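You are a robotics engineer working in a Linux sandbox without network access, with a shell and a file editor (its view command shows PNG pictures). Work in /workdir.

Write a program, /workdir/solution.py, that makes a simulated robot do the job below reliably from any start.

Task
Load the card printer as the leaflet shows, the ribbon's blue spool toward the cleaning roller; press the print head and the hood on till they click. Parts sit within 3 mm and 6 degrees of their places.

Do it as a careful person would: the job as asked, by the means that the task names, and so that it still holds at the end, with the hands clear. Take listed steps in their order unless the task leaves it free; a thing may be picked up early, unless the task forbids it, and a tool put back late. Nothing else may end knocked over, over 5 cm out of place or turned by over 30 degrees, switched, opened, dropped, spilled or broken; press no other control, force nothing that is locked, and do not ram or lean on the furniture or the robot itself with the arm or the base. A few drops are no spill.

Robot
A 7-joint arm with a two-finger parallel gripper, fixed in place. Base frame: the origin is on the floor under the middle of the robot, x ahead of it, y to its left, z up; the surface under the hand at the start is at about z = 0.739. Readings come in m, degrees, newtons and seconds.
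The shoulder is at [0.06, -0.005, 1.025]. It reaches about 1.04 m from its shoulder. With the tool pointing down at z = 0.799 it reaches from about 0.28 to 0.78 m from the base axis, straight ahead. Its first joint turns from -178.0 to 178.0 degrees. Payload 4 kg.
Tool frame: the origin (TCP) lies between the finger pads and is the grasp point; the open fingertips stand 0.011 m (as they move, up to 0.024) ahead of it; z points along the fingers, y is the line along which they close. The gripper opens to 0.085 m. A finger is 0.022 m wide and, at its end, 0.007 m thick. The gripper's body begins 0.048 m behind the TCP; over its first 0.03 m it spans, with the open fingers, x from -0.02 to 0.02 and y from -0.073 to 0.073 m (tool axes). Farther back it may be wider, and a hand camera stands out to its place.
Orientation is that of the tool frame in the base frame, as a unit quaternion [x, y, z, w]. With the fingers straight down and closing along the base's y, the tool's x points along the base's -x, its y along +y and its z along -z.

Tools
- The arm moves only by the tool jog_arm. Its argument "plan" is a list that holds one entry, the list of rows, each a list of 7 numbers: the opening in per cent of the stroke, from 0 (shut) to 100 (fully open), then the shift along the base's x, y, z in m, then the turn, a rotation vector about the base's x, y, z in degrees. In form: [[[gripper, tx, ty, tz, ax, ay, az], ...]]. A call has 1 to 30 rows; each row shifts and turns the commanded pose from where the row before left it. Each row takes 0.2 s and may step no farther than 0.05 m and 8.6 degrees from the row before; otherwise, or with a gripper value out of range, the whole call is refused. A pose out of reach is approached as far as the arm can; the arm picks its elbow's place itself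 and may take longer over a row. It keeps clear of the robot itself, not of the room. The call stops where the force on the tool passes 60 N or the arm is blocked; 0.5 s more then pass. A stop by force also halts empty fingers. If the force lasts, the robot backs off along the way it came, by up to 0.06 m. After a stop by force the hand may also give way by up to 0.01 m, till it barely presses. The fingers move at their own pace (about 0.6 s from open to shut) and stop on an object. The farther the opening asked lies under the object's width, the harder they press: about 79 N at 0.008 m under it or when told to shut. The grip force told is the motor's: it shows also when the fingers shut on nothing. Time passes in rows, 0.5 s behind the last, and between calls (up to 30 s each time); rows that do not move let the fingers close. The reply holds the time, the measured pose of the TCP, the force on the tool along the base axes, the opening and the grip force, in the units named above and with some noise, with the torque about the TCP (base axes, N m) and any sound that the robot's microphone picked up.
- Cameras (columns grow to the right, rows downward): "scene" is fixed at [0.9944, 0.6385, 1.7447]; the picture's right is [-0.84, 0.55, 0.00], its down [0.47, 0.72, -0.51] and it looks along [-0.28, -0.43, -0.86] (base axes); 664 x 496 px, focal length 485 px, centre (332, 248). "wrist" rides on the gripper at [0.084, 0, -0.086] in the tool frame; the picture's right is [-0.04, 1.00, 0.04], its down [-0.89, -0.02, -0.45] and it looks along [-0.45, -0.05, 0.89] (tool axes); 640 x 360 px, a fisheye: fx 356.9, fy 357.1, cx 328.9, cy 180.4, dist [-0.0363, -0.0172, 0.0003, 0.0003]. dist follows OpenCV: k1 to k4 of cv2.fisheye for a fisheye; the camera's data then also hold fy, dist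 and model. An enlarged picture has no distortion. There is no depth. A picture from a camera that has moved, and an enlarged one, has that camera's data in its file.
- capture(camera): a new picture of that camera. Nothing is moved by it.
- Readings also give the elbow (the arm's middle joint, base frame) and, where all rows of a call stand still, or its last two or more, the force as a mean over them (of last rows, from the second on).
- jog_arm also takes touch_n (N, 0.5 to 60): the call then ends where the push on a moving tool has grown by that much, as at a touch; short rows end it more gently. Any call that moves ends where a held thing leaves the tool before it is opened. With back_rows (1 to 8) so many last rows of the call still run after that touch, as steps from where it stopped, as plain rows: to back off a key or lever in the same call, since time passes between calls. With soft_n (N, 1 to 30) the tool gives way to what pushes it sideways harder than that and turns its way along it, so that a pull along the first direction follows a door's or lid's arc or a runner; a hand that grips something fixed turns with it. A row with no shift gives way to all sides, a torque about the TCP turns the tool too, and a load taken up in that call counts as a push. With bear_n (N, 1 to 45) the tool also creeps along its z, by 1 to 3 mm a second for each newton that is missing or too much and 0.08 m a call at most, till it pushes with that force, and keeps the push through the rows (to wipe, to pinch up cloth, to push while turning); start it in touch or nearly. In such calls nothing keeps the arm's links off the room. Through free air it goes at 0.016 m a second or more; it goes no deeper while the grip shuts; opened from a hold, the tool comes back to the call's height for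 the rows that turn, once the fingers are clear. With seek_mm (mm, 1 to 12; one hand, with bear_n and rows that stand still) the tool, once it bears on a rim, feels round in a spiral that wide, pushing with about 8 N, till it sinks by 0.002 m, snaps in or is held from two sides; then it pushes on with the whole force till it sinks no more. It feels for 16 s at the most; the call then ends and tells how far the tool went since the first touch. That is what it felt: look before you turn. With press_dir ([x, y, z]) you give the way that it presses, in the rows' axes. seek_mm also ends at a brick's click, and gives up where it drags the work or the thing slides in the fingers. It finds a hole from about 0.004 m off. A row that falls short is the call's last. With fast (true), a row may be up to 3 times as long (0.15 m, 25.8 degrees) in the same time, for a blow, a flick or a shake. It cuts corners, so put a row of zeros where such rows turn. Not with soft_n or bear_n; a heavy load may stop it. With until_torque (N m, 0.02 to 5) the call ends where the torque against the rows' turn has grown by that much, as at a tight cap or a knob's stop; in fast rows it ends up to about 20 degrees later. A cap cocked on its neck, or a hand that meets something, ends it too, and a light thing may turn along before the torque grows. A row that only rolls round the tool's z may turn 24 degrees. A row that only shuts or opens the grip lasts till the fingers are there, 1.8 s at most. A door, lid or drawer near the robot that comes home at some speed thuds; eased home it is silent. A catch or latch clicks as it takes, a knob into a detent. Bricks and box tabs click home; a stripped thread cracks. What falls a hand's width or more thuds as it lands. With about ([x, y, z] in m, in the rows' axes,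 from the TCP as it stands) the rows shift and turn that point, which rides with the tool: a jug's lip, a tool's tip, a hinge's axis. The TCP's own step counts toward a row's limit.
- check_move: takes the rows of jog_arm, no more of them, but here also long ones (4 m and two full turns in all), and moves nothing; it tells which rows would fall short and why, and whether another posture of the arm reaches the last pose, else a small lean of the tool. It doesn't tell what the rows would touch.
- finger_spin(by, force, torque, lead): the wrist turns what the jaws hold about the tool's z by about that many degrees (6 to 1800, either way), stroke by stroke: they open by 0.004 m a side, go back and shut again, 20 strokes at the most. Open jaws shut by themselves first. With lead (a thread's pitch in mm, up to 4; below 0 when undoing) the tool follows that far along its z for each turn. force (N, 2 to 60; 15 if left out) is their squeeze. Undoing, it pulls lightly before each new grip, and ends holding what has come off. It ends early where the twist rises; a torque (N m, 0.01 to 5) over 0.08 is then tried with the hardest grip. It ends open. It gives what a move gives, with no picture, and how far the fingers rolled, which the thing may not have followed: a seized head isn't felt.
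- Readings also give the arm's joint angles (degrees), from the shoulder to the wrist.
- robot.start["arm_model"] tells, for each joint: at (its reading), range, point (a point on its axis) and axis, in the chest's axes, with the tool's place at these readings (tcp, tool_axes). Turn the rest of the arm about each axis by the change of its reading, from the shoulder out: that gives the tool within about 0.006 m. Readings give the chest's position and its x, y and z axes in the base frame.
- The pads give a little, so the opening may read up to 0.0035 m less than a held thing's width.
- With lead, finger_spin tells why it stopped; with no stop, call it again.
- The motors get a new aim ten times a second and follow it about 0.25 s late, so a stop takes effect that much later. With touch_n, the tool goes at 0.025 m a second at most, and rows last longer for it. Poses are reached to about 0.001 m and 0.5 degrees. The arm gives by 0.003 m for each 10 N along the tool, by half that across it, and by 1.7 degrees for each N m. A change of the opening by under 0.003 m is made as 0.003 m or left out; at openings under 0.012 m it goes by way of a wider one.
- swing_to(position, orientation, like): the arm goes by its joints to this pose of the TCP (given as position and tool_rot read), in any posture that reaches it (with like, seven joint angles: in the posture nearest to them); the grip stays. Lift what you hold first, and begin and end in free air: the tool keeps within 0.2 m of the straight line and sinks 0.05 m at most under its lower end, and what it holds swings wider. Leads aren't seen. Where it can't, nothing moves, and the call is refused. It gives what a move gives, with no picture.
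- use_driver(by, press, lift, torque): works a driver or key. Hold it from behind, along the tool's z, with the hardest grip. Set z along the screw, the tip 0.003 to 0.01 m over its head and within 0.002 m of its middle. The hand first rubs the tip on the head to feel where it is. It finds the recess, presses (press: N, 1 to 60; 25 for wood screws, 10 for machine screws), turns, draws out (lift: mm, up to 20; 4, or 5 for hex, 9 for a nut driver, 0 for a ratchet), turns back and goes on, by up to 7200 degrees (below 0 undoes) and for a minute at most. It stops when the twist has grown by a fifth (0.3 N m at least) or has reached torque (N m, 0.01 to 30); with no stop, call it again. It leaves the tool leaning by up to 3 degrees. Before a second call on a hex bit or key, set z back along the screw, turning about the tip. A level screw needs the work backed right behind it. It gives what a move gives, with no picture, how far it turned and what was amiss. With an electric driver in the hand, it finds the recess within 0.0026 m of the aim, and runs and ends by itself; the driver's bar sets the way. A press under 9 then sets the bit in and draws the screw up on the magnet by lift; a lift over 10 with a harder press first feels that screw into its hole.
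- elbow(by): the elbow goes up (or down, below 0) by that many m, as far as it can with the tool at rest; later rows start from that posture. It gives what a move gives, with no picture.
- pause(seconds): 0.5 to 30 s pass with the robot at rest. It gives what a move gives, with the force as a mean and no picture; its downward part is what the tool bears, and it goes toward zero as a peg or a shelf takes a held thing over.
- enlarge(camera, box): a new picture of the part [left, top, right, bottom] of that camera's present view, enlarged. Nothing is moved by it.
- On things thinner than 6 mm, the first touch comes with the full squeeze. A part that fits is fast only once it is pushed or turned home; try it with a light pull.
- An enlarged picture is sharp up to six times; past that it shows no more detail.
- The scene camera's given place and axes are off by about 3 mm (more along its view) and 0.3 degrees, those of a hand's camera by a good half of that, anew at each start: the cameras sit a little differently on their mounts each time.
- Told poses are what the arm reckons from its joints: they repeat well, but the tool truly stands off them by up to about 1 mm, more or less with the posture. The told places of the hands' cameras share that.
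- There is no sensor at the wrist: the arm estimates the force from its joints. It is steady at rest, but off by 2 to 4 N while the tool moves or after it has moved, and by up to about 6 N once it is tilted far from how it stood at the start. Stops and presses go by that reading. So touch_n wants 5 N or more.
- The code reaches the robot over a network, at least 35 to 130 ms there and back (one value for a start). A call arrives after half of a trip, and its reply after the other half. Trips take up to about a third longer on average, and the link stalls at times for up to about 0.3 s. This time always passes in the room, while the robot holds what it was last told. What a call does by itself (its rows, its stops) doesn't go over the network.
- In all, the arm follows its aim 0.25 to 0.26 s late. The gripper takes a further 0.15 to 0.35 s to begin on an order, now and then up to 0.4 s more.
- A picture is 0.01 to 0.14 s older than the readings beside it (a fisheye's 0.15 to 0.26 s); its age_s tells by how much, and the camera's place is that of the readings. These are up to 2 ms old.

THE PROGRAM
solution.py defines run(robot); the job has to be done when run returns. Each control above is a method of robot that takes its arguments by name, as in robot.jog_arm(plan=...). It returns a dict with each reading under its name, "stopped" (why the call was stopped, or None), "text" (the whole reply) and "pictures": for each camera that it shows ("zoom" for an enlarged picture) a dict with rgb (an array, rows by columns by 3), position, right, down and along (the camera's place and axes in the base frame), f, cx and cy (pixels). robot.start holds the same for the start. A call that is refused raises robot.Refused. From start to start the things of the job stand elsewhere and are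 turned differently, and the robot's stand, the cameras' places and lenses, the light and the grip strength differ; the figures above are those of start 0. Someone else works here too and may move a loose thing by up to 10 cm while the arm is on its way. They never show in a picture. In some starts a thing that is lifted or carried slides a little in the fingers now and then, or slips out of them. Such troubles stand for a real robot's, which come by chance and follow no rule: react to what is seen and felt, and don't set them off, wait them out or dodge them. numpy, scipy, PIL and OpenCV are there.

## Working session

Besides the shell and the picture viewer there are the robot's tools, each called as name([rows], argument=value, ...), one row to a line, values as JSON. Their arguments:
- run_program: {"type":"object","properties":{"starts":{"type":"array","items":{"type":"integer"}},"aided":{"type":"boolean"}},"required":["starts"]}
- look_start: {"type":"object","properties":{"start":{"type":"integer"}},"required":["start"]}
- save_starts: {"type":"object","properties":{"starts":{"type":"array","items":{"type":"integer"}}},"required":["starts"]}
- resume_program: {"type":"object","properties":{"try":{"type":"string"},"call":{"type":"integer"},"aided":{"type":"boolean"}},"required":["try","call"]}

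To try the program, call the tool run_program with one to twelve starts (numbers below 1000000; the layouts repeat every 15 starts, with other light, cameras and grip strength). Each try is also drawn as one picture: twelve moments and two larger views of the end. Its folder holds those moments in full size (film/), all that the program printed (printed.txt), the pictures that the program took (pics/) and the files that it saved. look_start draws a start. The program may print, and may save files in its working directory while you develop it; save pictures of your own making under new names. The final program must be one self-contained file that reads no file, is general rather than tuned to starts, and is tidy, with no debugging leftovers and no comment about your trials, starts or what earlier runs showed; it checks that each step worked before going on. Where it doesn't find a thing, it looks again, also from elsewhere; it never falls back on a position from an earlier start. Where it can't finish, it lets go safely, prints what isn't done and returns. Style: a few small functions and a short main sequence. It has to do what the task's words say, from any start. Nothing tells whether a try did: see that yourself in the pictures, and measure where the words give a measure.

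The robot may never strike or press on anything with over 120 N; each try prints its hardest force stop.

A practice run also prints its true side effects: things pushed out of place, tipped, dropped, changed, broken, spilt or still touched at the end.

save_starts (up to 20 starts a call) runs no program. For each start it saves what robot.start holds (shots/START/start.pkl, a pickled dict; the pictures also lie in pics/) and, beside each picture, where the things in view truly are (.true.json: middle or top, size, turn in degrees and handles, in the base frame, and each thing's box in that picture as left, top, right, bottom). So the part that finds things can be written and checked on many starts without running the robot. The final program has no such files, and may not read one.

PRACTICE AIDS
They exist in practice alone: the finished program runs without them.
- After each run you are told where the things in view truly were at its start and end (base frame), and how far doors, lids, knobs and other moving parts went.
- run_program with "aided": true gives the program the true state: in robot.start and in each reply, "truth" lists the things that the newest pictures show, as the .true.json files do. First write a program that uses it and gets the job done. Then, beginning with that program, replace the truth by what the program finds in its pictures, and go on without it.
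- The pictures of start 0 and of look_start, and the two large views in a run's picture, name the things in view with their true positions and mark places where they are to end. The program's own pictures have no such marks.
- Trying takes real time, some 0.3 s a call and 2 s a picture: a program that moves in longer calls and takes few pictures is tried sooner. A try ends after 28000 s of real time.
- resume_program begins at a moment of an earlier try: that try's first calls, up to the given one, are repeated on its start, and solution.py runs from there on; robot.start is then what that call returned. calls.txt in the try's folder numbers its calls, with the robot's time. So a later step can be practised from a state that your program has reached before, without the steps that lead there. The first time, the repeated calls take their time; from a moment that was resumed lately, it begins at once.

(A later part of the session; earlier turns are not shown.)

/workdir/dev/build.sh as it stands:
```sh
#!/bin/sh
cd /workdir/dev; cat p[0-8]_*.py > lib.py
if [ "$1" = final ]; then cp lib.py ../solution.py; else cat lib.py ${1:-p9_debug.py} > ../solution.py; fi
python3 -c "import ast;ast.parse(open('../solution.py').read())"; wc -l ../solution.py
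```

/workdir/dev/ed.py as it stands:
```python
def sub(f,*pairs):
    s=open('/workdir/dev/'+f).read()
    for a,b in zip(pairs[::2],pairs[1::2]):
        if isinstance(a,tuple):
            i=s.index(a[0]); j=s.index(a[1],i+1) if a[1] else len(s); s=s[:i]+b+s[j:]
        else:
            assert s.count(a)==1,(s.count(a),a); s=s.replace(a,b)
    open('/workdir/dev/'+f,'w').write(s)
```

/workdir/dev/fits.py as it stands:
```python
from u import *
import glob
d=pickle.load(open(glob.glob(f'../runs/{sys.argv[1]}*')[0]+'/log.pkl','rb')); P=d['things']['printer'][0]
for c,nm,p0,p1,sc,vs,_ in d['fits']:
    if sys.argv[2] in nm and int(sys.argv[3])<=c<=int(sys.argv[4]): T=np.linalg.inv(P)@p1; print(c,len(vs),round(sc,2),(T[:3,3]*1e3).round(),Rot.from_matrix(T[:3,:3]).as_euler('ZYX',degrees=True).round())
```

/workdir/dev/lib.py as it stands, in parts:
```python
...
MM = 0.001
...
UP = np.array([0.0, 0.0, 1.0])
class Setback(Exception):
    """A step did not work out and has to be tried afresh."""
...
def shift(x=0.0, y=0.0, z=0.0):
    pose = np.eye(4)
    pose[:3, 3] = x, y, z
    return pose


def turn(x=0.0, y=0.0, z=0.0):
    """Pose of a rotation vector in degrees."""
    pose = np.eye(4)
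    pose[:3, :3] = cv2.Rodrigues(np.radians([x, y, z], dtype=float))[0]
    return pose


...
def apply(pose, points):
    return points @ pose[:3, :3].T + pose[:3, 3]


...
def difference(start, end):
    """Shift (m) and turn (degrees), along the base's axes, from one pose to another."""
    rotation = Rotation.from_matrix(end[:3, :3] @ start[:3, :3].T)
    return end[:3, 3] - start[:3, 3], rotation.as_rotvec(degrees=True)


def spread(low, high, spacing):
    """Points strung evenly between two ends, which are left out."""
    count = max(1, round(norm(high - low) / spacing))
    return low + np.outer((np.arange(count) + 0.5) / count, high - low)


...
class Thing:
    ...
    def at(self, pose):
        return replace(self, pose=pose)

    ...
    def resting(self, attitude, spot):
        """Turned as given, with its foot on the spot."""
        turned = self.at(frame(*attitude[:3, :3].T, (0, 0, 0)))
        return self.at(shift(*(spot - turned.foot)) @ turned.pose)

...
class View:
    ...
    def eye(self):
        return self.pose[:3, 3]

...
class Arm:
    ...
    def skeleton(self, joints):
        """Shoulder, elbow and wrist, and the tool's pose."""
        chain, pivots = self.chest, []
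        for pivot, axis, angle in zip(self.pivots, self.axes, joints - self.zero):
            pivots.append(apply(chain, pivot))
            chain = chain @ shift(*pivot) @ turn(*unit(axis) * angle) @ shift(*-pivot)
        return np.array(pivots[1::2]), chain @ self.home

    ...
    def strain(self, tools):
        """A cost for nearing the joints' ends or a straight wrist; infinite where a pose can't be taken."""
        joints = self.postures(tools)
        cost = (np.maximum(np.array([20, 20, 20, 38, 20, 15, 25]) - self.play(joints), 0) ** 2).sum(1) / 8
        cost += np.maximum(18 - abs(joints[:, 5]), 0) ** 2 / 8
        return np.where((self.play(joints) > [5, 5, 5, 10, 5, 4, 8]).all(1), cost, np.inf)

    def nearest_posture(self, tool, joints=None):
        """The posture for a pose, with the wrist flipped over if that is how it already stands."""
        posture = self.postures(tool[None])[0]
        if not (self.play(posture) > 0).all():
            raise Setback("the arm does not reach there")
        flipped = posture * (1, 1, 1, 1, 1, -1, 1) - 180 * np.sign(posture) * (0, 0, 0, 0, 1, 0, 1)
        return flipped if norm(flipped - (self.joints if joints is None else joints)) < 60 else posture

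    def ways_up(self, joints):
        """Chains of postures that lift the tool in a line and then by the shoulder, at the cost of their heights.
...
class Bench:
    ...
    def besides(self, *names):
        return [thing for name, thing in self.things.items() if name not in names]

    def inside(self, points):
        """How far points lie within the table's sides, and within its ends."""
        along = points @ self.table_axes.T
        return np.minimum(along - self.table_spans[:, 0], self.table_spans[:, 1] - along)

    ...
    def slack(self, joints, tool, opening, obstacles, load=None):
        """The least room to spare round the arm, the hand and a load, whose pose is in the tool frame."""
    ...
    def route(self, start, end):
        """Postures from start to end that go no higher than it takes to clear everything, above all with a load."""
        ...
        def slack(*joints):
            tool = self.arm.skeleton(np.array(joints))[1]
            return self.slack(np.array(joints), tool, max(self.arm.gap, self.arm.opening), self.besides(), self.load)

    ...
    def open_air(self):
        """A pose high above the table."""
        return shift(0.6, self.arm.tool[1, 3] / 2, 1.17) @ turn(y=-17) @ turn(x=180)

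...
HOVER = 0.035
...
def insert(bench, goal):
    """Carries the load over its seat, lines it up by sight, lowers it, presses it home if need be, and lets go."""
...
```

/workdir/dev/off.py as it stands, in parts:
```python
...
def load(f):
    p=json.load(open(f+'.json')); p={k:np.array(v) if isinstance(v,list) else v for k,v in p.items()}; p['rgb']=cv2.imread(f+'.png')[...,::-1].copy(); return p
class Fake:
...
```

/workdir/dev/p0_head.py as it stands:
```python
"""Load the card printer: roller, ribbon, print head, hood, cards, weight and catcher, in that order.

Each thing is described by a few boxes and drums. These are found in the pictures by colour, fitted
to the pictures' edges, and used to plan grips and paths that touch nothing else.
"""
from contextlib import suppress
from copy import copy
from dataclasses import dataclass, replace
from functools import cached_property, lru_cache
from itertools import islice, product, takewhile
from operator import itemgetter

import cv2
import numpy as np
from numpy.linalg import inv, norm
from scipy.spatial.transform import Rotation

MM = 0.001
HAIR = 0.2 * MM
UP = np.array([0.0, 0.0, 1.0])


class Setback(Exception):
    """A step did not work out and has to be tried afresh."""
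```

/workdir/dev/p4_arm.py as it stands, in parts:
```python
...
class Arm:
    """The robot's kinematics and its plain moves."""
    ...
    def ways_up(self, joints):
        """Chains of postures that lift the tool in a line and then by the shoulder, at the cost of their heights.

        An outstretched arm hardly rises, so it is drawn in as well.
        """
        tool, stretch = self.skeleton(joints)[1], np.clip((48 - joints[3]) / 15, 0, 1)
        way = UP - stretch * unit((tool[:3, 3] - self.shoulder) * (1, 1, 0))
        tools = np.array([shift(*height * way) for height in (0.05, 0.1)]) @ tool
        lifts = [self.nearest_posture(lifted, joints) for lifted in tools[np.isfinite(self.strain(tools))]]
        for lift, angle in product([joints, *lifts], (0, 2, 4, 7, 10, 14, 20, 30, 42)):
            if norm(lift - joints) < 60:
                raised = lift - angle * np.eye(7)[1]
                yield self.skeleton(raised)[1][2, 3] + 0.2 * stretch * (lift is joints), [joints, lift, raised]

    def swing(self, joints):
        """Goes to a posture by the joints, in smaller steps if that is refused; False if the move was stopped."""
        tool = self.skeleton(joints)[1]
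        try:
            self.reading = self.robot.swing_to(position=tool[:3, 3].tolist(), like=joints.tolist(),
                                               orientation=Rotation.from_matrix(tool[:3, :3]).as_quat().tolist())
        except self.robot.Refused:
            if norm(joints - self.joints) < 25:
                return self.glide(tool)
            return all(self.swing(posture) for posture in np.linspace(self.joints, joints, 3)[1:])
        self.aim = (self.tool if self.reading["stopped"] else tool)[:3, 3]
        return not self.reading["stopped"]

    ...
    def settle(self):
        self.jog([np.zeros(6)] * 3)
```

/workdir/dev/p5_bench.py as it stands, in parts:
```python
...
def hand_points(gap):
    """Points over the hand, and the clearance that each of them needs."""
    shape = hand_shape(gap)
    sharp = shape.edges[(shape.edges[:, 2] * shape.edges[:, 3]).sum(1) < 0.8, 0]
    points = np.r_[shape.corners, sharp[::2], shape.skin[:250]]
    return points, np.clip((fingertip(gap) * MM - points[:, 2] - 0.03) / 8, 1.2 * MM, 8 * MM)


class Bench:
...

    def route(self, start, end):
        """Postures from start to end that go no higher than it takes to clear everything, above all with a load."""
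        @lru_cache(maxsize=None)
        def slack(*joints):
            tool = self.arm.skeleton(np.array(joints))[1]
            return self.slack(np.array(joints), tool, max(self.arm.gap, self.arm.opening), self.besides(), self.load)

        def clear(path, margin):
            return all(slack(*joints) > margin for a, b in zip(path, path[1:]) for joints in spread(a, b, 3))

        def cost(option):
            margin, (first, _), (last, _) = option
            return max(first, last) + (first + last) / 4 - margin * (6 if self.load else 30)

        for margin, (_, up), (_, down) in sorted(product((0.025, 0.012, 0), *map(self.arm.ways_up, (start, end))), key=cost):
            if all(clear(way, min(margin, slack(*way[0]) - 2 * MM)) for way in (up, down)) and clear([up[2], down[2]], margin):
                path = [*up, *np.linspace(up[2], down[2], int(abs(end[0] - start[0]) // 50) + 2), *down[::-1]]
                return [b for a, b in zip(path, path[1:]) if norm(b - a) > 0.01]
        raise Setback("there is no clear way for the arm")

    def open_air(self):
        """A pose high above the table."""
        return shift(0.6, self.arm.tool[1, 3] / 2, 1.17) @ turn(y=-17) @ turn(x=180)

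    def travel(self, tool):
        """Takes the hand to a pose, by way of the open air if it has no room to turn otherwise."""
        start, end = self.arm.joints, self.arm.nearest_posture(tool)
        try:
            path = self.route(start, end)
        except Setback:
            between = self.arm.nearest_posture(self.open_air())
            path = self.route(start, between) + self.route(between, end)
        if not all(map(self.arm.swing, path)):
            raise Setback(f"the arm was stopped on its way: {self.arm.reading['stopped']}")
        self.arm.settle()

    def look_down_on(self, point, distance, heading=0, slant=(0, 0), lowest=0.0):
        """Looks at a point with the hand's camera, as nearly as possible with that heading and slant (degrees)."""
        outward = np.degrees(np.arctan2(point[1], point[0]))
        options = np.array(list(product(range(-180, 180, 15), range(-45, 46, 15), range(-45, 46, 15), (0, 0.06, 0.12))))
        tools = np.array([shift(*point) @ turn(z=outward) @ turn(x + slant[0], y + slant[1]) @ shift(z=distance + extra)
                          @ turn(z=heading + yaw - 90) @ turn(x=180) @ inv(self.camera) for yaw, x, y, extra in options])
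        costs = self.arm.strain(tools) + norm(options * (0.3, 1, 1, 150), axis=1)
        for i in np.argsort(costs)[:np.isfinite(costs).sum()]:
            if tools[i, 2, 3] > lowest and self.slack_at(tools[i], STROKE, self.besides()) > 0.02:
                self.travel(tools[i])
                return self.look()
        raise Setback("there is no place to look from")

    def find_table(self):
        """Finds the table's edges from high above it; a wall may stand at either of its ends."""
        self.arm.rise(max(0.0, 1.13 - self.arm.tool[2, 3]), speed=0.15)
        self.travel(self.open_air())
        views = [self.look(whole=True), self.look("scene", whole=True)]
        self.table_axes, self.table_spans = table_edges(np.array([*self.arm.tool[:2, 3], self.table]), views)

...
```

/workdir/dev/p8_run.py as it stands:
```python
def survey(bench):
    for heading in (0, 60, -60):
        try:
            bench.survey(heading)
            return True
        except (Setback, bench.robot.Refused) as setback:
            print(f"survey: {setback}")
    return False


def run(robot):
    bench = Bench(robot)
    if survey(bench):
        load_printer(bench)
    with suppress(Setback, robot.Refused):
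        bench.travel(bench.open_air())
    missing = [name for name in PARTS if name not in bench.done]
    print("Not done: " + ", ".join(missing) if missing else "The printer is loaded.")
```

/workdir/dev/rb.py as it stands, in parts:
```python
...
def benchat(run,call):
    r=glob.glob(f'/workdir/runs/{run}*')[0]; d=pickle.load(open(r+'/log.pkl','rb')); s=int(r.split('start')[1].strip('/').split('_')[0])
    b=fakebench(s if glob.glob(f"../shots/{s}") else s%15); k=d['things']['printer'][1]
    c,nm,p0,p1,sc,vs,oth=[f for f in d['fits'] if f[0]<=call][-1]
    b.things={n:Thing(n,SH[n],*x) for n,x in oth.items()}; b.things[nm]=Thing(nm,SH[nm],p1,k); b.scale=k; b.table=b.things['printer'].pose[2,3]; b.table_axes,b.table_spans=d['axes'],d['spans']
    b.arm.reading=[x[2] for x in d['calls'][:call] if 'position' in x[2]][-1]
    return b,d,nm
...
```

```bash
cd /workdir/dev && export OMP_NUM_THREADS=1 && python3 - <<'EOF'
import pickle,glob,numpy as np
ok=[]
for r in sorted(glob.glob('/workdir/runs/0[12]*')):
    try: d=pickle.load(open(r+'/log.pkl','rb'))
    except Exception: continue
    j=None; n=0
    for i,c in enumerate(d['calls'],1):
        if 'REFUSED' in c[2]['text'] and n<2: n+=1; print(r[-11:],i,np.round(j).astype(int),np.round(c[1].get('like',0)).astype(int),np.round(c[1].get('position',0),2),c[2]['text'][8:40])
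        elif c[0]=='swing_to' and 'joint angles' in c[2] and c[1]['like'][1]<-7 and '029' not in r: ok.append(tuple(np.round(c[1]['like'][:2]).astype(int).tolist()))
        j=c[2].get('joint angles',j)
print(sorted(set(ok)))
EOF
cat > /tmp/t.py <<'EOF'
import sys; sys.path.insert(0,'/workdir/dev')
from rb import *
b,d,nm=benchat('029_start46',173); p=b.things[nm]; print(b.table_spans,b.inside(p.middle),[t for c,t in d['notes'] if 'PLAN print' in t])
b.load=p.at(inv(b.arm.tool)@shift(z=.0355)@p.pose); del b.things[nm]; b.arm.opening=16
np.set_printoptions(precision=1)
sl=lambda j:b.slack(j,b.arm.skeleton(j)[1],28,b.besides(),b.load)
print([(round(float(h),2),[round(sl(x)*1e3) for x in w]) for h,w in b.arm.ways_up(b.arm.joints)][::3])
via=b.arm.nearest_posture(b.open_air())
def rt(a,e):
    try: return len(b.route(a,e))
    except Setback: return None
print('to via',rt(b.arm.joints,via))
for yaw in range(0,360,30):
    goal=p.resting(turn(z=yaw),np.array([.48,-.36,b.table])).pose
    T=shift(z=HOVER)@goal@inv(b.load.pose)
    try: e=b.arm.nearest_posture(T)
    except Setback: continue
    print(yaw,e.round(),round(sl(e)*1e3),rt(b.arm.joints,e),rt(via,e), b.arm.strain(T[None]))
EOF
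python3 /tmp/t.py
```

```text
[[ 0.2559  1.0694]
 [-0.49    0.744 ]] [0.3081 0.115 ] ['PLAN print head w28 c21 tilt 3>5 goal [ 0.59 -0.38  0.75]', 'PLAN print head w28 c37 tilt 50>40 goal [ 0.48 -0.36  0.74]']
[(0.8, [9, 9, 9]), (0.87, [9, 9, -7]), (1.01, [9, 9, -19]), (0.85, [9, 10, 10]), (0.92, [9, 10, -1]), (1.06, [9, 10, -3]), (0.9, [9, 10, 10]), (0.97, [9, 10, 4]), (1.1, [9, 10, 12])]
to via None
30 [-23.  63.   0.  53.  31.  90.  45.] 35 None 1 [0.]
60 [-18.  51.   0.  83.  45.  64.  52.] 35 None 1 [0.]
90 [-19.  42.   0. 107.  70.  40.  49.] 25 3 1 [0.]
120 [ -29.   36.    0.  124.  -52.  -25. -155.] -23 4 3 [37.7]
150 [-47.  35.   0. 126.  30. -23. 165.] -10 2 2 [75.6]
180 [-61.  40.   0. 113. -82.  35. -46.] 29 None 2 [4.1]
210 [-64.  48.   0.  90. -50.  57. -52.] -55 None 3 [0.]
240 [-60.  60.   0.  62. -34.  83. -48.] -131 None 3 [0.]
270 [-54.  75.   0.  27. -24. 111. -38.] -158 None 3 [29.8]Traceback (most recent call last):
  File "<stdin>", line 7, in <module>
KeyError: 'calls'
```

save_starts(starts=[900,901,902,903,904,905,906,907,908,909,910,911,912,913,914,915,916,917,918,919])

```text
shots/900: start.pkl, pics/000_scene.true.json, pics/000_wrist.true.json
shots/901: start.pkl, pics/000_scene.true.json, pics/000_wrist.true.json
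shots/902: start.pkl, pics/000_scene.true.json, pics/000_wrist.true.json
shots/903: start.pkl, pics/000_scene.true.json, pics/000_wrist.true.json
shots/904: start.pkl, pics/000_scene.true.json, pics/000_wrist.true.json
shots/905: start.pkl, pics/000_scene.true.json, pics/000_wrist.true.json
shots/906: start.pkl, pics/000_scene.true.json, pics/000_wrist.true.json
shots/907: start.pkl, pics/000_scene.true.json, pics/000_wrist.true.json
shots/908: start.pkl, pics/000_scene.true.json, pics/000_wrist.true.json
shots/909: start.pkl, pics/000_scene.true.json, pics/000_wrist.true.json
shots/910: start.pkl, pics/000_scene.true.json, pics/000_wrist.true.json
shots/911: start.pkl, pics/000_scene.true.json, pics/000_wrist.true.json
shots/912: start.pkl, pics/000_scene.true.json, pics/000_wrist.true.json
shots/913: start.pkl, pics/000_scene.true.json, pics/000_wrist.true.json
shots/914: start.pkl, pics/000_scene.true.json, pics/000_wrist.true.json
shots/915: start.pkl, pics/000_scene.true.json, pics/000_wrist.true.json
shots/916: start.pkl, pics/000_scene.true.json, pics/000_wrist.true.json
shots/917: start.pkl, pics/000_scene.true.json, pics/000_wrist.true.json
shots/918: start.pkl, pics/000_scene.true.json, pics/000_wrist.true.json
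shots/919: start.pkl, pics/000_scene.true.json, pics/000_wrist.true.json
```

```bash
cd /workdir/dev && export OMP_NUM_THREADS=1 && python3 - <<'EOF'
import pickle,glob,numpy as np
ok=[]
for r in sorted(glob.glob('/workdir/runs/0[12]*')):
    try: d=pickle.load(open(r+'/log.pkl','rb')); d['calls']
    except Exception: continue
    j=None; n=0
    for i,c in enumerate(d['calls'],1):
        if 'REFUSED' in c[2]['text'] and n<1: n+=1; print(r[-11:],i,np.round(j).astype(int),np.round(c[1].get('like',0)).astype(int),np.round(c[1].get('position',0),2),c[2]['text'][8:24])
        elif c[0]=='swing_to' and 'joint angles' in c[2] and c[1]['like'][1]<-9 and '029' not in r: ok.append(tuple(np.round(c[1]['like'][:2]).astype(int).tolist()))
        j=c[2].get('joint angles',j)
print(sorted(set(ok))[::2])
for f in sorted(glob.glob('/workdir/shots/9??/start.pkl')):
    s=pickle.load(open(f,'rb')); j=np.round(s['joint angles']).astype(int)
    if abs(j[2])>70 or j[1]<0: print(f.split('/')[-2],j,np.round(s['position'],2))
EOF
```

```text
/011_start3 50 [-21  59  -2  37  12  77  95] [-14  42   0  56  -9  81 -63] [ 0.65 -0.1   0.99] it found no way 
012_start12 109 [ 40  47   8  88 -90 -10  69] [  2  50   4  68 -63  44   7] [0.81 0.18 0.94] it found no way 
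016_start10 137 [ -16    2    3  120    1   31 -151] [-27  -2   0 101  -3  40  99] [ 0.51 -0.22  1.17] it found no way 
016_start12 111 [  36   51    0   85  -94  -16 -104] [  0  53   0  68 -65  41  10] [0.83 0.18 0.92] it found no way 
017_start21 357 [-16  47   2  60   9  61 123] [ -34   54    0   59   -5   54 -136] [ 0.65 -0.37  0.85] it found no way 
018_start15 116 [ 16  17   5 124  39  14 -78] [ 43  72   0  36  62 104  61] [0.66 0.2  0.95] it found no way 
018_start31 153 [-33  40   0  38  -2  78  61] [-37   1   0  80   4  57 -87] [ 0.47 -0.33  1.27] it found no way 
/018_start9 158 [ -7  48   1 100 -65  62 143] [-35  65   0  20 -32 111 -65] [ 0.64 -0.22  0.97] it found no way 
020_start19 244 [-48  41  -1 108  75 -23 -47] [-14  48   0  81  59  28  -5] [ 0.73 -0.3   0.87] it found no way 
020_start22 168 [-28  28   0  98  -5  27  13] [-28 -14   0  98  -5  27  13] [ 0.51 -0.23  1.35] it found no way 
021_start27 115 [ 39  43   7  87 -90 -10  70] [  1  50   4  69 -64  44   7] [0.81 0.17 0.95] it found no way 
021_start30 142 [ 16  18   4 123  40  15 -79] [41 67  0 42 60 99 52] [0.68 0.19 0.96] it found no way 
022_start25 84 [ 44  82  13  30  91 -26 -94] [ 41  80   0  30 -77  22  86] [0.72 0.73 0.87] it found no way 
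023_start25 84 [ 41  59   0  53  82 -21 -70] [ 45  55   0  52 -68  77 118] [0.34 0.68 1.05] it found no way 
023_start30 149 [ 15  18   4 124  41  14 -80] [ 44  64   0  51  60 104  56] [0.62 0.19 0.97] it found no way 
023_start32 415 [-58  63  -5  68 -57  90 144] [-19  52   0  44 -13  93 -57] [ 0.65 -0.13  0.95] it found no way 
025_start34 140 [-48  39  -2 109  71 -22 -43] [-7 48  0 77 54 40  6] [ 0.73 -0.25  0.89] it found no way 
026_start39 138 [-13  46  -1  58  42  38 119] [  6  47   0  50 -34  99 -47] [0.58 0.22 1.03] it found no way 
026_start42 121 [  34   42   -3   84 -123  -20  109] [ -1  49   0  67 -81  39  28] [0.86 0.19 1.03] it found no way 
029_start46 160 [-41  28  -1  97  -7  29  16] [-41 -14  -1  97  -7  29  16] [ 0.46 -0.3   1.35] it found no way 
029_start47 7 [131 -80 118  56   0 118 169] [ 131 -100  118   56    0  118  169] [ 0.44 -0.01  0.85] it found no way 
029_start48 88 [ 26  48  -3  52   8  66 156] [-11  43   0  60 -14  81 -66] [ 0.64 -0.03  0.96] it found no way 
[(-27, -15), (-19, -10), (40, -16), (80, -45), (120, -77)]
905 [-44  33 -86  80  33  97 143] [0.46 0.03 1.11]
906 [123 -44  83  94  44  92 138] [ 0.46 -0.03  1.04]
910 [  53   34   90   89  -34   91 -144] [0.47 0.   1.06]
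```

```bash
cd /workdir/dev && export OMP_NUM_THREADS=1 && cat > /tmp/e.py <<'EOF'
import sys; sys.path.insert(0,'/workdir/dev')
from ed import sub
sub('p4_arm.py','if norm(lift - joints) < 60:','if norm(lift - joints) < 60 and angle <= max(lift[1], 0):',
'def swing(self, joints):','def swing(self, joints, halvings=4):',
'if norm(joints - self.joints) < 25:','if norm(joints - self.joints) < 25 or not halvings:',
'self.swing(posture) for','self.swing(posture, halvings - 1) for')
sub('p5_bench.py',('    def route(self','    def look_down_on'),
'''    def route(self, start, end):
        """Postures from start to end that go no higher than it takes to clear everything, above all with a load.

        Where the hand has no room to turn, as by a wall, the arm swings toward the table's middle for that.
        """
        @lru_cache(maxsize=None)
        def slack(*joints):
            tool = self.arm.skeleton(np.array(joints))[1]
            return self.slack(np.array(joints), tool, max(self.arm.gap, self.arm.opening), self.besides(), self.load)

        def clear(path, margin):
            return all(slack(*joints) > margin for a, b in zip(path, path[1:]) for joints in spread(a, b, 3))

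        def cost(option):
            margin, inward, (first, _), (last, _) = option
            return max(first, last) + (first + last) / 4 + 0.25 * inward - margin * (6 if self.load else 30)

        options = product((0.025, 0.012, 0), (0, 0.4, 1), self.arm.ways_up(start), self.arm.ways_up(end))
        for margin, inward, (_, up), (_, down) in sorted(options, key=cost):
            across = [up[2], *(joints * (1 - inward * np.eye(7)[0]) for joints in (up[2], down[2])), down[2]]
            if all(clear(way, min(margin, slack(*way[0]) - 2 * MM)) for way in (up, down)) and clear(across, margin):
                path = [*up, *across, *down[::-1]]
                return [joints for a, b in zip(path, path[1:]) if norm(b - a) > 0.01
                        for joints in np.linspace(a, b, int(abs(b[0] - a[0]) // 50) + 2)[1:]]
        raise Setback("there is no clear way for the arm")

    def travel(self, tool):
        if not all(map(self.arm.swing, self.route(self.arm.joints, self.arm.nearest_posture(tool)))):
            raise Setback(f"the arm was stopped on its way: {self.arm.reading['stopped']}")
        self.arm.settle()

    def withdraw(self):
        """Takes the hand high above the table."""
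        self.travel(shift(0.6, self.arm.tool[1, 3] / 2, 1.17) @ turn(y=-17) @ turn(x=180))

''','self.travel(self.open_air())','self.withdraw()')
sub('p8_run.py','bench.travel(bench.open_air())','bench.withdraw()')
EOF
python3 /tmp/e.py; ./build.sh; sed -i 's/^via=.*/via=np.array([0,20,0,80,0,60,0.])/' /tmp/t.py; time python3 /tmp/t.py | tail -10; cat > first.py <<'EOF'
"""the first move of every saved start: least height of the arm over the table"""
from off import *
out=[]
for f in sorted(glob.glob('/workdir/shots/*/start.pkl')):
    s=int(f.split('/')[-2]); b=Bench.__new__(Bench); b.arm=Arm(Fake(pickle.load(open(f,'rb')))); b.things={}; b.load=None; b.table=.739
    b.table_axes, b.table_spans = np.eye(3)[:2], np.array([(0.1, 1.2), (-1.1, 1.1)])
    j=b.arm.joints.copy(); T=shift(z=max(0,1.13-b.arm.tool[2,3]))@b.arm.skeleton(j)[1]
    for _ in range(30):
        e=lambda q:np.r_[difference(b.arm.skeleton(q)[1],T)[0]*100,difference(b.arm.skeleton(q)[1],T)[1]]
        J=np.array([(e(j+.1*x)-e(j))/.1 for x in np.eye(7)]).T; j-=.3*np.linalg.pinv(J)@e(j)
    end=b.arm.nearest_posture(shift(0.6, b.arm.tool[1, 3] / 2, 1.17) @ turn(y=-17) @ turn(x=180),j)
    path=[j,*b.route(j,end)]; low=9; wide=0
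    for q in (q for a,c in zip(path,path[1:]) for q in spread(a,c,5)):
        (sh,el,wr),t=b.arm.skeleton(q); P=np.r_[apply(t,hand_points(85)[0]),spread(sh,el,.02)-.052*UP,spread(el,wr,.02)-.052*UP]
        low=min(low,P[P[:,0]>.2,2].min()); wide=max(wide,abs(P[:,1]).max())
    out.append((round(float(low),3),round(float(wide),2),s,len(path)))
print(sorted(out)[:8]); print(sorted(out,key=lambda x:-x[1])[:8]); print([o for o in out if o[2] in (22,47,906)])
EOF
python3 first.py
```

```text
1497 ../solution.py
to via 3
30 [-23.  63.   0.  53.  31.  90.  45.] 35 4 1 [0.]
60 [-18.  51.   0.  83.  45.  64.  52.] 35 5 1 [0.]
90 [-19.  42.   0. 107.  70.  40.  49.] 25 3 2 [0.]
120 [ -29.   36.    0.  124.  -52.  -25. -155.] -23 6 3 [37.7]
150 [-47.  35.   0. 126.  30. -23. 165.] -10 2 2 [75.6]
180 [-61.  40.   0. 113. -82.  35. -46.] 29 6 2 [4.1]
210 [-64.  48.   0.  90. -50.  57. -52.] -55 9 4 [0.]
240 [-60.  60.   0.  62. -34.  83. -48.] -131 8 4 [0.]
270 [-54.  75.   0.  27. -24. 111. -38.] -158 8 4 [29.8]
[(1.082, 0.16, 39, 3), (1.088, 0.16, 910, 3), (1.09, 0.16, 905, 2), (1.091, 0.18, 3, 2), (1.107, 0.18, 16, 2), (1.108, 0.21, 911, 2), (1.108, 0.24, 908, 2), (1.11, 0.2, 14, 2)]
[(1.119, 0.41, 21, 2), (1.12, 0.41, 8, 2), (1.119, 0.41, 915, 2), (1.12, 0.4, 5, 2), (1.12, 0.4, 916, 2), (1.119, 0.39, 15, 2), (1.119, 0.38, 19, 2), (1.119, 0.38, 33, 2)]
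[(1.125, 0.22, 22, 4), (1.125, 0.22, 47, 4), (1.125, 0.2, 906, 4)]
real	1m53.065s
user	1m52.593s
sys	0m0.129s
```

run_program(starts=[46,47,906,905,910,49], aided=true)

```text
start 46: the program ran to its end; ended at 812 s after 431 calls; force stops 0; side effects: none; picture: runs/032_start46/film.png
truly, at the start (base frame, m): cleaning roller middle [0.763, -0.152, 0.766], turned -63.0 degrees; ribbon cassette middle [0.587, 0.497, 0.773], turned -48.0 degrees; blank card stack middle [0.605, -0.142, 0.76], turned 16.0 degrees; card weight middle [0.544, 0.103, 0.755], turned 154.0 degrees; card catcher middle [0.831, 0.33, 0.759], turned 108.0 degrees; print head middle [0.661, -0.357, 0.751], turned 28.0 degrees; printer hood middle [0.5, 0.287, 0.77], turned -113.0 degrees; card printer leaflet middle [0.366, -0.049, 0.866], turned 91.0 degrees; card printer middle [0.705, 0.149, 0.787], turned 96.0 degrees; print head rest middle [0.579, -0.247, 0.751], turned 48.0 degrees
truly, at the end (base frame, m): blank card stack middle [0.72, 0.01, 0.803], turned 96.0 degrees; card weight middle [0.72, 0.01, 0.834], turned 96.0 degrees; card catcher middle [0.69, 0.291, 0.774], turned 96.0 degrees; printer hood middle [0.705, 0.147, 0.852], turned -84.0 degrees; card printer middle [0.705, 0.149, 0.787], turned 96.0 degrees
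card stack: the arm was stopped on its way: the held thing left the tool; the commanded pose is now the measured one
card stack: the arm was stopped on its way: the held thing left the tool; the commanded pose is now the measured one
The printer is loaded.
AUDIT roller 0,0,0/0,0 ssette -1,0,0/0,0  stack 0,0,0/0,0 weight 0,0,0/0,0 atcher 0,0,0/0,0 t head 0,0,1/0,0 hood 0,0,0/0,0 seeks [] maxF 39

start 47: the program ran to its end; ended at 548 s after 288 calls; force stops 0; side effects: none; picture: runs/032_start47/film.png
truly, at the start (base frame, m): cleaning roller middle [0.59, -0.458, 0.767], turned -25.0 degrees; ribbon cassette middle [0.66, 0.427, 0.775], turned 147.0 degrees; blank card stack middle [0.464, -0.003, 0.76], turned -97.0 degrees; card weight middle [0.837, 0.21, 0.755], turned 98.0 degrees; card catcher middle [0.661, -0.315, 0.759], turned 102.0 degrees; print head middle [0.478, -0.231, 0.75], turned 138.0 degrees; printer hood middle [0.466, 0.188, 0.771], turned 84.0 degrees; card printer leaflet middle [0.31, -0.138, 0.875], turned 87.0 degrees; card printer middle [0.663, 0.012, 0.79], turned 104.0 degrees
truly, at the end (base frame, m): blank card stack middle [0.699, -0.138, 0.808], turned -77.0 degrees; card weight middle [0.7, -0.138, 0.842], turned 104.0 degrees; card catcher middle [0.626, 0.164, 0.776], turned 104.0 degrees; printer hood middle [0.663, 0.01, 0.861], turned 104.0 degrees; card printer middle [0.663, 0.012, 0.79], turned 104.0 degrees
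The printer is loaded.
AUDIT roller 0,0,0/0,0 ssette 0,-1,0/0,0  stack -1,1,0/-1,0 weight -1,0,0/0,0 atcher 0,-1,0/0,0 t head 0,-1,0/-1,0 hood 0,0,0/0,0 seeks [280] maxF 26

start 906: the program ran to its end; ended at 640 s after 356 calls; force stops 0; side effects: none; picture: runs/032_start906/film.png
truly, at the start (base frame, m): cleaning roller middle [0.616, 0.243, 0.774], turned -76.0 degrees; ribbon cassette middle [0.82, -0.364, 0.782], turned -134.0 degrees; blank card stack middle [0.783, 0.13, 0.768], turned -51.0 degrees; card weight middle [0.779, -0.099, 0.763], turned -1.0 degrees; card catcher middle [0.641, -0.368, 0.767], turned 8.0 degrees; print head middle [0.492, 0.167, 0.758], turned -33.0 degrees; printer hood middle [0.467, -0.454, 0.778], turned -169.0 degrees; card printer middle [0.61, -0.09, 0.797], turned -70.0 degrees
truly, at the end (base frame, m): blank card stack middle [0.558, 0.054, 0.815], turned -70.0 degrees; card weight middle [0.559, 0.054, 0.849], turned -71.0 degrees; card catcher middle [0.663, -0.237, 0.783], turned -70.0 degrees; printer hood middle [0.61, -0.088, 0.869], turned -70.0 degrees; card printer middle [0.61, -0.09, 0.797], turned -70.0 degrees
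print head: it no longer lies where it was seen
The printer is loaded.
AUDIT roller 0,1,1/0,0 ssette 1,0,1/0,0  stack -1,0,1/0,0 weight 0,1,1/-1,0 atcher 1,0,0/0,0 t head 0,1,1/0,0 hood 0,1,1/0,0 seeks [] maxF 17

start 905: the program ran to its end; ended at 744 s after 354 calls; force stops 0; side effects: none; picture: runs/032_start905/film.png
truly, at the start (base frame, m): cleaning roller middle [0.763, -0.07, 0.759], turned 40.0 degrees; ribbon cassette middle [0.422, 0.406, 0.767], turned -94.0 degrees; blank card stack middle [0.601, -0.111, 0.754], turned 138.0 degrees; card weight middle [0.472, 0.199, 0.749], turned 99.0 degrees; card catcher middle [0.555, 0.444, 0.753], turned -176.0 degrees; print head middle [0.462, -0.028, 0.744], turned 29.0 degrees; printer hood middle [0.466, 0.611, 0.763], turned -23.0 degrees; card printer leaflet middle [0.307, 0.05, 0.877], turned 88.0 degrees; card printer middle [0.669, 0.149, 0.781], turned 58.0 degrees; print head rest middle [0.538, -0.169, 0.744], turned 49.0 degrees
truly, at the end (base frame, m): blank card stack middle [0.595, 0.027, 0.798], turned -121.0 degrees; card weight middle [0.595, 0.029, 0.829], turned 59.0 degrees; card catcher middle [0.745, 0.273, 0.768], turned -121.0 degrees; printer hood middle [0.668, 0.148, 0.847], turned 58.0 degrees; card printer middle [0.669, 0.149, 0.781], turned 58.0 degrees
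print head: the fingers met something on the way to it
The printer is loaded.
AUDIT roller 0,-1,0/0,0 ssette 1,0,0/0,0  stack 0,-2,1/1,0 weight 2,-1,0/1,0 atcher 0,1,1/1,0 t head 0,0,1/0,1 hood 1,0,0/0,0 seeks [] maxF 38

start 910: the program ran to its end; ended at 823 s after 376 calls; force stops 0; side effects: none; picture: runs/032_start910/film.png
truly, at the start (base frame, m): cleaning roller middle [0.516, 0.036, 0.76], turned -121.0 degrees; ribbon cassette middle [0.72, 0.75, 0.769], turned 80.0 degrees; blank card stack middle [0.643, -0.138, 0.754], turned 144.0 degrees; card weight middle [0.708, 0.594, 0.749], turned -132.0 degrees; card catcher middle [0.507, 0.236, 0.753], turned 60.0 degrees; print head middle [0.415, -0.12, 0.744], turned 10.0 degrees; printer hood middle [0.419, 0.532, 0.764], turned -109.0 degrees; card printer leaflet middle [0.346, 0.174, 0.862], turned 86.0 degrees; print head rest middle [0.523, -0.077, 0.744], turned 92.0 degrees; card printer middle [0.699, 0.267, 0.783], turned 64.0 degrees
truly, at the end (base frame, m): card weight middle [0.633, 0.129, 0.835], turned -116.0 degrees; card catcher middle [0.766, 0.408, 0.77], turned 64.0 degrees; printer hood middle [0.698, 0.265, 0.855], turned -116.0 degrees; card printer middle [0.699, 0.267, 0.783], turned 64.0 degrees; card printer leaflet middle [0.346, 0.174, 0.862], turned 86.0 degrees
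The printer is loaded.
AUDIT roller 1,0,1/0,0 ssette -1,0,1/0,0  stack 0,-1,0/0,0 weight 0,-1,0/0,0 atcher 0,2,1/0,0 t head -1,0,1/0,1 hood 0,0,1/0,0 seeks [] maxF 38

start 49: the program ran to its end; ended at 593 s after 324 calls; force stops 0; side effects: none; picture: runs/032_start49/film.png
truly, at the start (base frame, m): cleaning roller middle [0.646, -0.183, 0.759], turned 130.0 degrees; ribbon cassette middle [0.567, 0.397, 0.767], turned -109.0 degrees; blank card stack middle [0.48, -0.114, 0.753], turned -102.0 degrees; card weight middle [0.705, 0.356, 0.748], turned -45.0 degrees; card catcher middle [0.766, -0.201, 0.752], turned 13.0 degrees; print head middle [0.594, -0.372, 0.743], turned -13.0 degrees; printer hood middle [0.394, 0.3, 0.763], turned -74.0 degrees; card printer leaflet middle [0.314, -0.037, 0.871], turned 88.0 degrees; card printer middle [0.62, 0.084, 0.781], turned 88.0 degrees; print head rest middle [0.489, -0.305, 0.743], turned 133.0 degrees
truly, at the end (base frame, m): blank card stack middle [0.614, -0.064, 0.798], turned -92.0 degrees; card weight middle [0.614, -0.064, 0.831], turned -92.0 degrees; card catcher middle [0.625, 0.236, 0.768], turned 88.0 degrees; printer hood middle [0.62, 0.082, 0.85], turned -92.0 degrees; card printer middle [0.62, 0.084, 0.781], turned 88.0 degrees
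card stack: it does not sit in its place
The printer is loaded.
AUDIT roller 1,0,0/0,0 ssette 1,0,0/0,0  stack 0,1,-1/0,0 weight 0,1,0/0,0 atcher 1,0,0/0,0 t head 0,0,0/0,0 hood 0,0,0/0,0 seeks [] maxF 32
```

```bash
cd /workdir/dev && export OMP_NUM_THREADS=1 && python3 tr.py 032_start905 | grep -n "PLAN print\|pick" | cut -c1-150; c=$(python3 tr.py 032_start905 | grep "pick" | head -1 | cut -d' ' -f1); python3 fits.py 032_start905 "head" $((c-12)) $((c+14)); python3 fits.py 032_start49 stack 200 400; python3 - <<EOF
import pickle
d=pickle.load(open('/workdir/runs/032_start905/log.pkl','rb'))
for i,c in enumerate(d['calls'],1):
    T=c[2].get('truth') or []
    T=T['things'] if isinstance(T,dict) else T
    if $c-10<i<$c+12 and c[0]=='enlarge': print(i,[(t['name'][-4:],t['centre'],t['yaw']) for t in T if 'head' in t['name']])
EOF
```

```text
7:   104 PLAN print head w28 c23 tilt 13>75 goal [0.3 0.42 0.74]
8:109 glide<pick [11.9 4.9 -58.6] g50 [440.0 -40.4 775.3] F[-1.9 1.4 -1.1] gap50.4/0 stopped in row 5: the force on the tool changed by as much a
11:   121 PLAN print head w28 c23 tilt 13>75 goal [0.3 0.42 0.74]
23:   174 PLAN print head w28 c19 tilt 2>0 goal [0.69 0.18 0.79]
104 2 0.56 [-236.   72.    8.] [-29. -88.  -0.]
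108 1 0.75 [-236.   71.    8.] [-29. -88.  -0.]
117 2 0.58 [-236.   72.    8.] [-29. -88.  -0.]
201 2 0.82 [-147.    0.  123.] [-0.  0.  0.]
205 2 0.77 [-148.    0.   93.] [-0.  1.  0.]
213 2 0.67 [-151.   -1.   48.] [-1.  2. -2.]
221 2 0.82 [-151.   -1.   48.] [-2.  2. -1.]
229 1 0.72 [-150.   -1.   47.] [-1.  2. -2.]
231 1 0.68 [-148.   -1.   45.] [-1.  0. -2.]
241 2 0.71 [-147.    1.  123.] [ 0. -0.  1.]
245 2 0.79 [-149.    0.   92.] [-0.  0. -0.]
253 2 0.78 [-149.   -0.   45.] [-1. -1.  0.]
100 [('head', [0.462, -0.028, 0.744], 29.0), ('rest', [0.538, -0.169, 0.744], 49.0)]
103 [('head', [0.462, -0.028, 0.744], 29.0), ('rest', [0.538, -0.169, 0.744], 49.0)]
104 [('head', [0.462, -0.028, 0.744], 29.0), ('rest', [0.538, -0.169, 0.744], 49.0)]
108 [('head', [0.462, -0.028, 0.744], 29.0), ('rest', [0.538, -0.169, 0.744], 49.0)]
116 [('head', [0.462, -0.028, 0.744], 29.0), ('rest', [0.538, -0.169, 0.744], 49.0)]
117 [('head', [0.462, -0.028, 0.744], 29.0), ('rest', [0.538, -0.169, 0.744], 49.0)]
120 [('head', [0.462, -0.028, 0.744], 29.0)]
```

```bash
cd /workdir/dev && export OMP_NUM_THREADS=1 && python3 - <<'EOF'
import pickle,glob,numpy as np,collections
C=collections.Counter()
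for r in sorted(glob.glob('/workdir/runs/0[23]*')):
    try: d=pickle.load(open(r+'/log.pkl','rb')); d['calls']
    except Exception: continue
    for i,c in enumerate(d['calls'],1):
        if c[2].get('stopped'):
            who='<'.join(x for x in c[3][:4] if x not in ('jog','glide','_t','move','load_printer')); C[who,c[2]['stopped'].split(': ')[-1][:28]]+=1
for k,v in sorted(C.items()): print(v,*k)
EOF
```

```text
13 feel_round<lower<lower it sank and bears again, or 
34 lower<insert the force on the tool change
24 lower<lower the force on the tool change
2 pick the force on the tool change
1 pick<install the force on the tool change
2 press<lower the arm was blocked; the com
1 rise<pick the arm was blocked; the com
8 rise<pick the held thing left the tool
4 rise<recover the force on the tool change
16 set_down the force on the tool change
8 set_down<install the force on the tool change
5 set_down<recover the force on the tool change
1 settle<set_jaws<let_go the arm was blocked (upper a
1 swing<insert<install the held thing left the tool
1 swing<travel the arm was blocked (upper a
3 swing<travel<find_table<survey the arm was blocked (upper a
11 swing<travel<insert the held thing left the tool
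1 swing<travel<set_down the arm was blocked; the com
3 swing<travel<set_down the held thing left the tool
```

```bash
cd /workdir/dev && export OMP_NUM_THREADS=1 && python3 - <<'EOF'
import pickle,glob,numpy as np,collections
for r in sorted(glob.glob('/workdir/runs/0[23]*')):
    try: d=pickle.load(open(r+'/log.pkl','rb')); d['calls']
    except Exception: continue
    for i,c in enumerate(d['calls'],1):
        if 'blocked' in (c[2].get('stopped') or '') and '029_start47' not in r: print(r[-11:],i,c[3][:4],np.round(d['calls'][i-2][2].get('joint angles',0)),np.round(c[2]['joint angles']),np.round(c[1].get('like',0)),c[2]['position'],c[2]['wrist_force'],c[2]['stopped'][:70])
EOF
```

```text
022_start25 81 ['swing', 'travel', '_t', 'set_down'] [ 44.  83.  11.  30.  92. -25. -93.] [ 44.  82.  13.  30.  91. -26. -94.] [ 44.  73.  11.  30.  92. -25. -93.] [0.7124, 0.7221, 0.8436] [1.8, -2.6, 2.3] the arm was blocked; the commanded pose is now the measured one
022_start25 112 ['jog', 'glide', 'rise', 'pick'] 0 [ 45.  83. -13.  28.  23.  12. -11.] 0 [0.7101, 0.7265, 0.8093] [1.5, -1.8, -1.3] stopped in row 11: the arm was blocked; the commanded pose is now the 
028_start31 254 ['jog', 'glide', 'press', 'lower'] [ 16.  57.   0.  50.  -0.  71. -99.] [ 16.  56.   0.  50.  -0.  70. -99.] 0 [0.7052, 0.1793, 0.8585] [-4.1, -0.8, 1.7] stopped in row 3: the arm was blocked; the commanded pose is now the m
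028_start31 273 ['jog', 'glide', 'press', 'lower'] [ 16.  59.   1.  44.  -2.  77. -99.] [ 16.  59.   1.  44.  -2.  76. -99.] 0 [0.7026, 0.1824, 0.8612] [-4.7, 0.1, 2.0] stopped in row 3: the arm was blocked; the commanded pose is now the m
32_start905 143 ['jog', 'settle', 'set_jaws', 'let_go'] [ 25.  76.  -4.  70. -51.  93. 151.] [ 25.  76.  -4.  71. -52.  93. 151.] 0 [0.3184, 0.4145, 0.7908] [-0.3, 2.3, -0.7] stopped in row 1: the arm was blocked (upper arm on something outside)
```

```bash
cd /workdir/dev; ls; wc -l p[0-9]_*.py; ls /workdir/runs | tail -20; df -h /workdir | tail -1
```

```text
build.sh
cal.py
cal2.py
cal3.py
cal4.py
carry.py
chk.py
col.py
dimfit.py
ed.py
fall.py
feas.py
first.py
fit1.py
fit2.py
fits.py
ht.py
ins.py
js.py
last.py
layouts.json
lib.py
lint.py
lk.py
lk2.py
mc.py
off.py
p0_head.py
p1_geometry.py
p2_things.py
p3_vision.py
p4_arm.py
p5_bench.py
p6_plan.py
p7_job.py
p8_run.py
p9_debug.py
p9_drop.txt
p9_off.txt
rb.py
seat.py
sg.py
slips.py
t1.py
t2.py
t3.py
t4.py
tab.py
tab2.py
tint.py
tk.py
tr.py
u.py
vw.py
   26 p0_head.py
  218 p1_geometry.py
  119 p2_things.py
  288 p3_vision.py
  153 p4_arm.py
  251 p5_bench.py
  163 p6_plan.py
  215 p7_job.py
   18 p8_run.py
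   46 p9_debug.py
 1497 total
026_start40
026_start41
026_start42
027_start37
028_start31
028_start32
028_start36
028_start37
029_start43
029_start44
029_start45
029_start46
029_start47
029_start48
032_start46
032_start47
032_start49
032_start905
032_start906
032_start910
/dev/vda        252G  5.4G   76G   7% /
```

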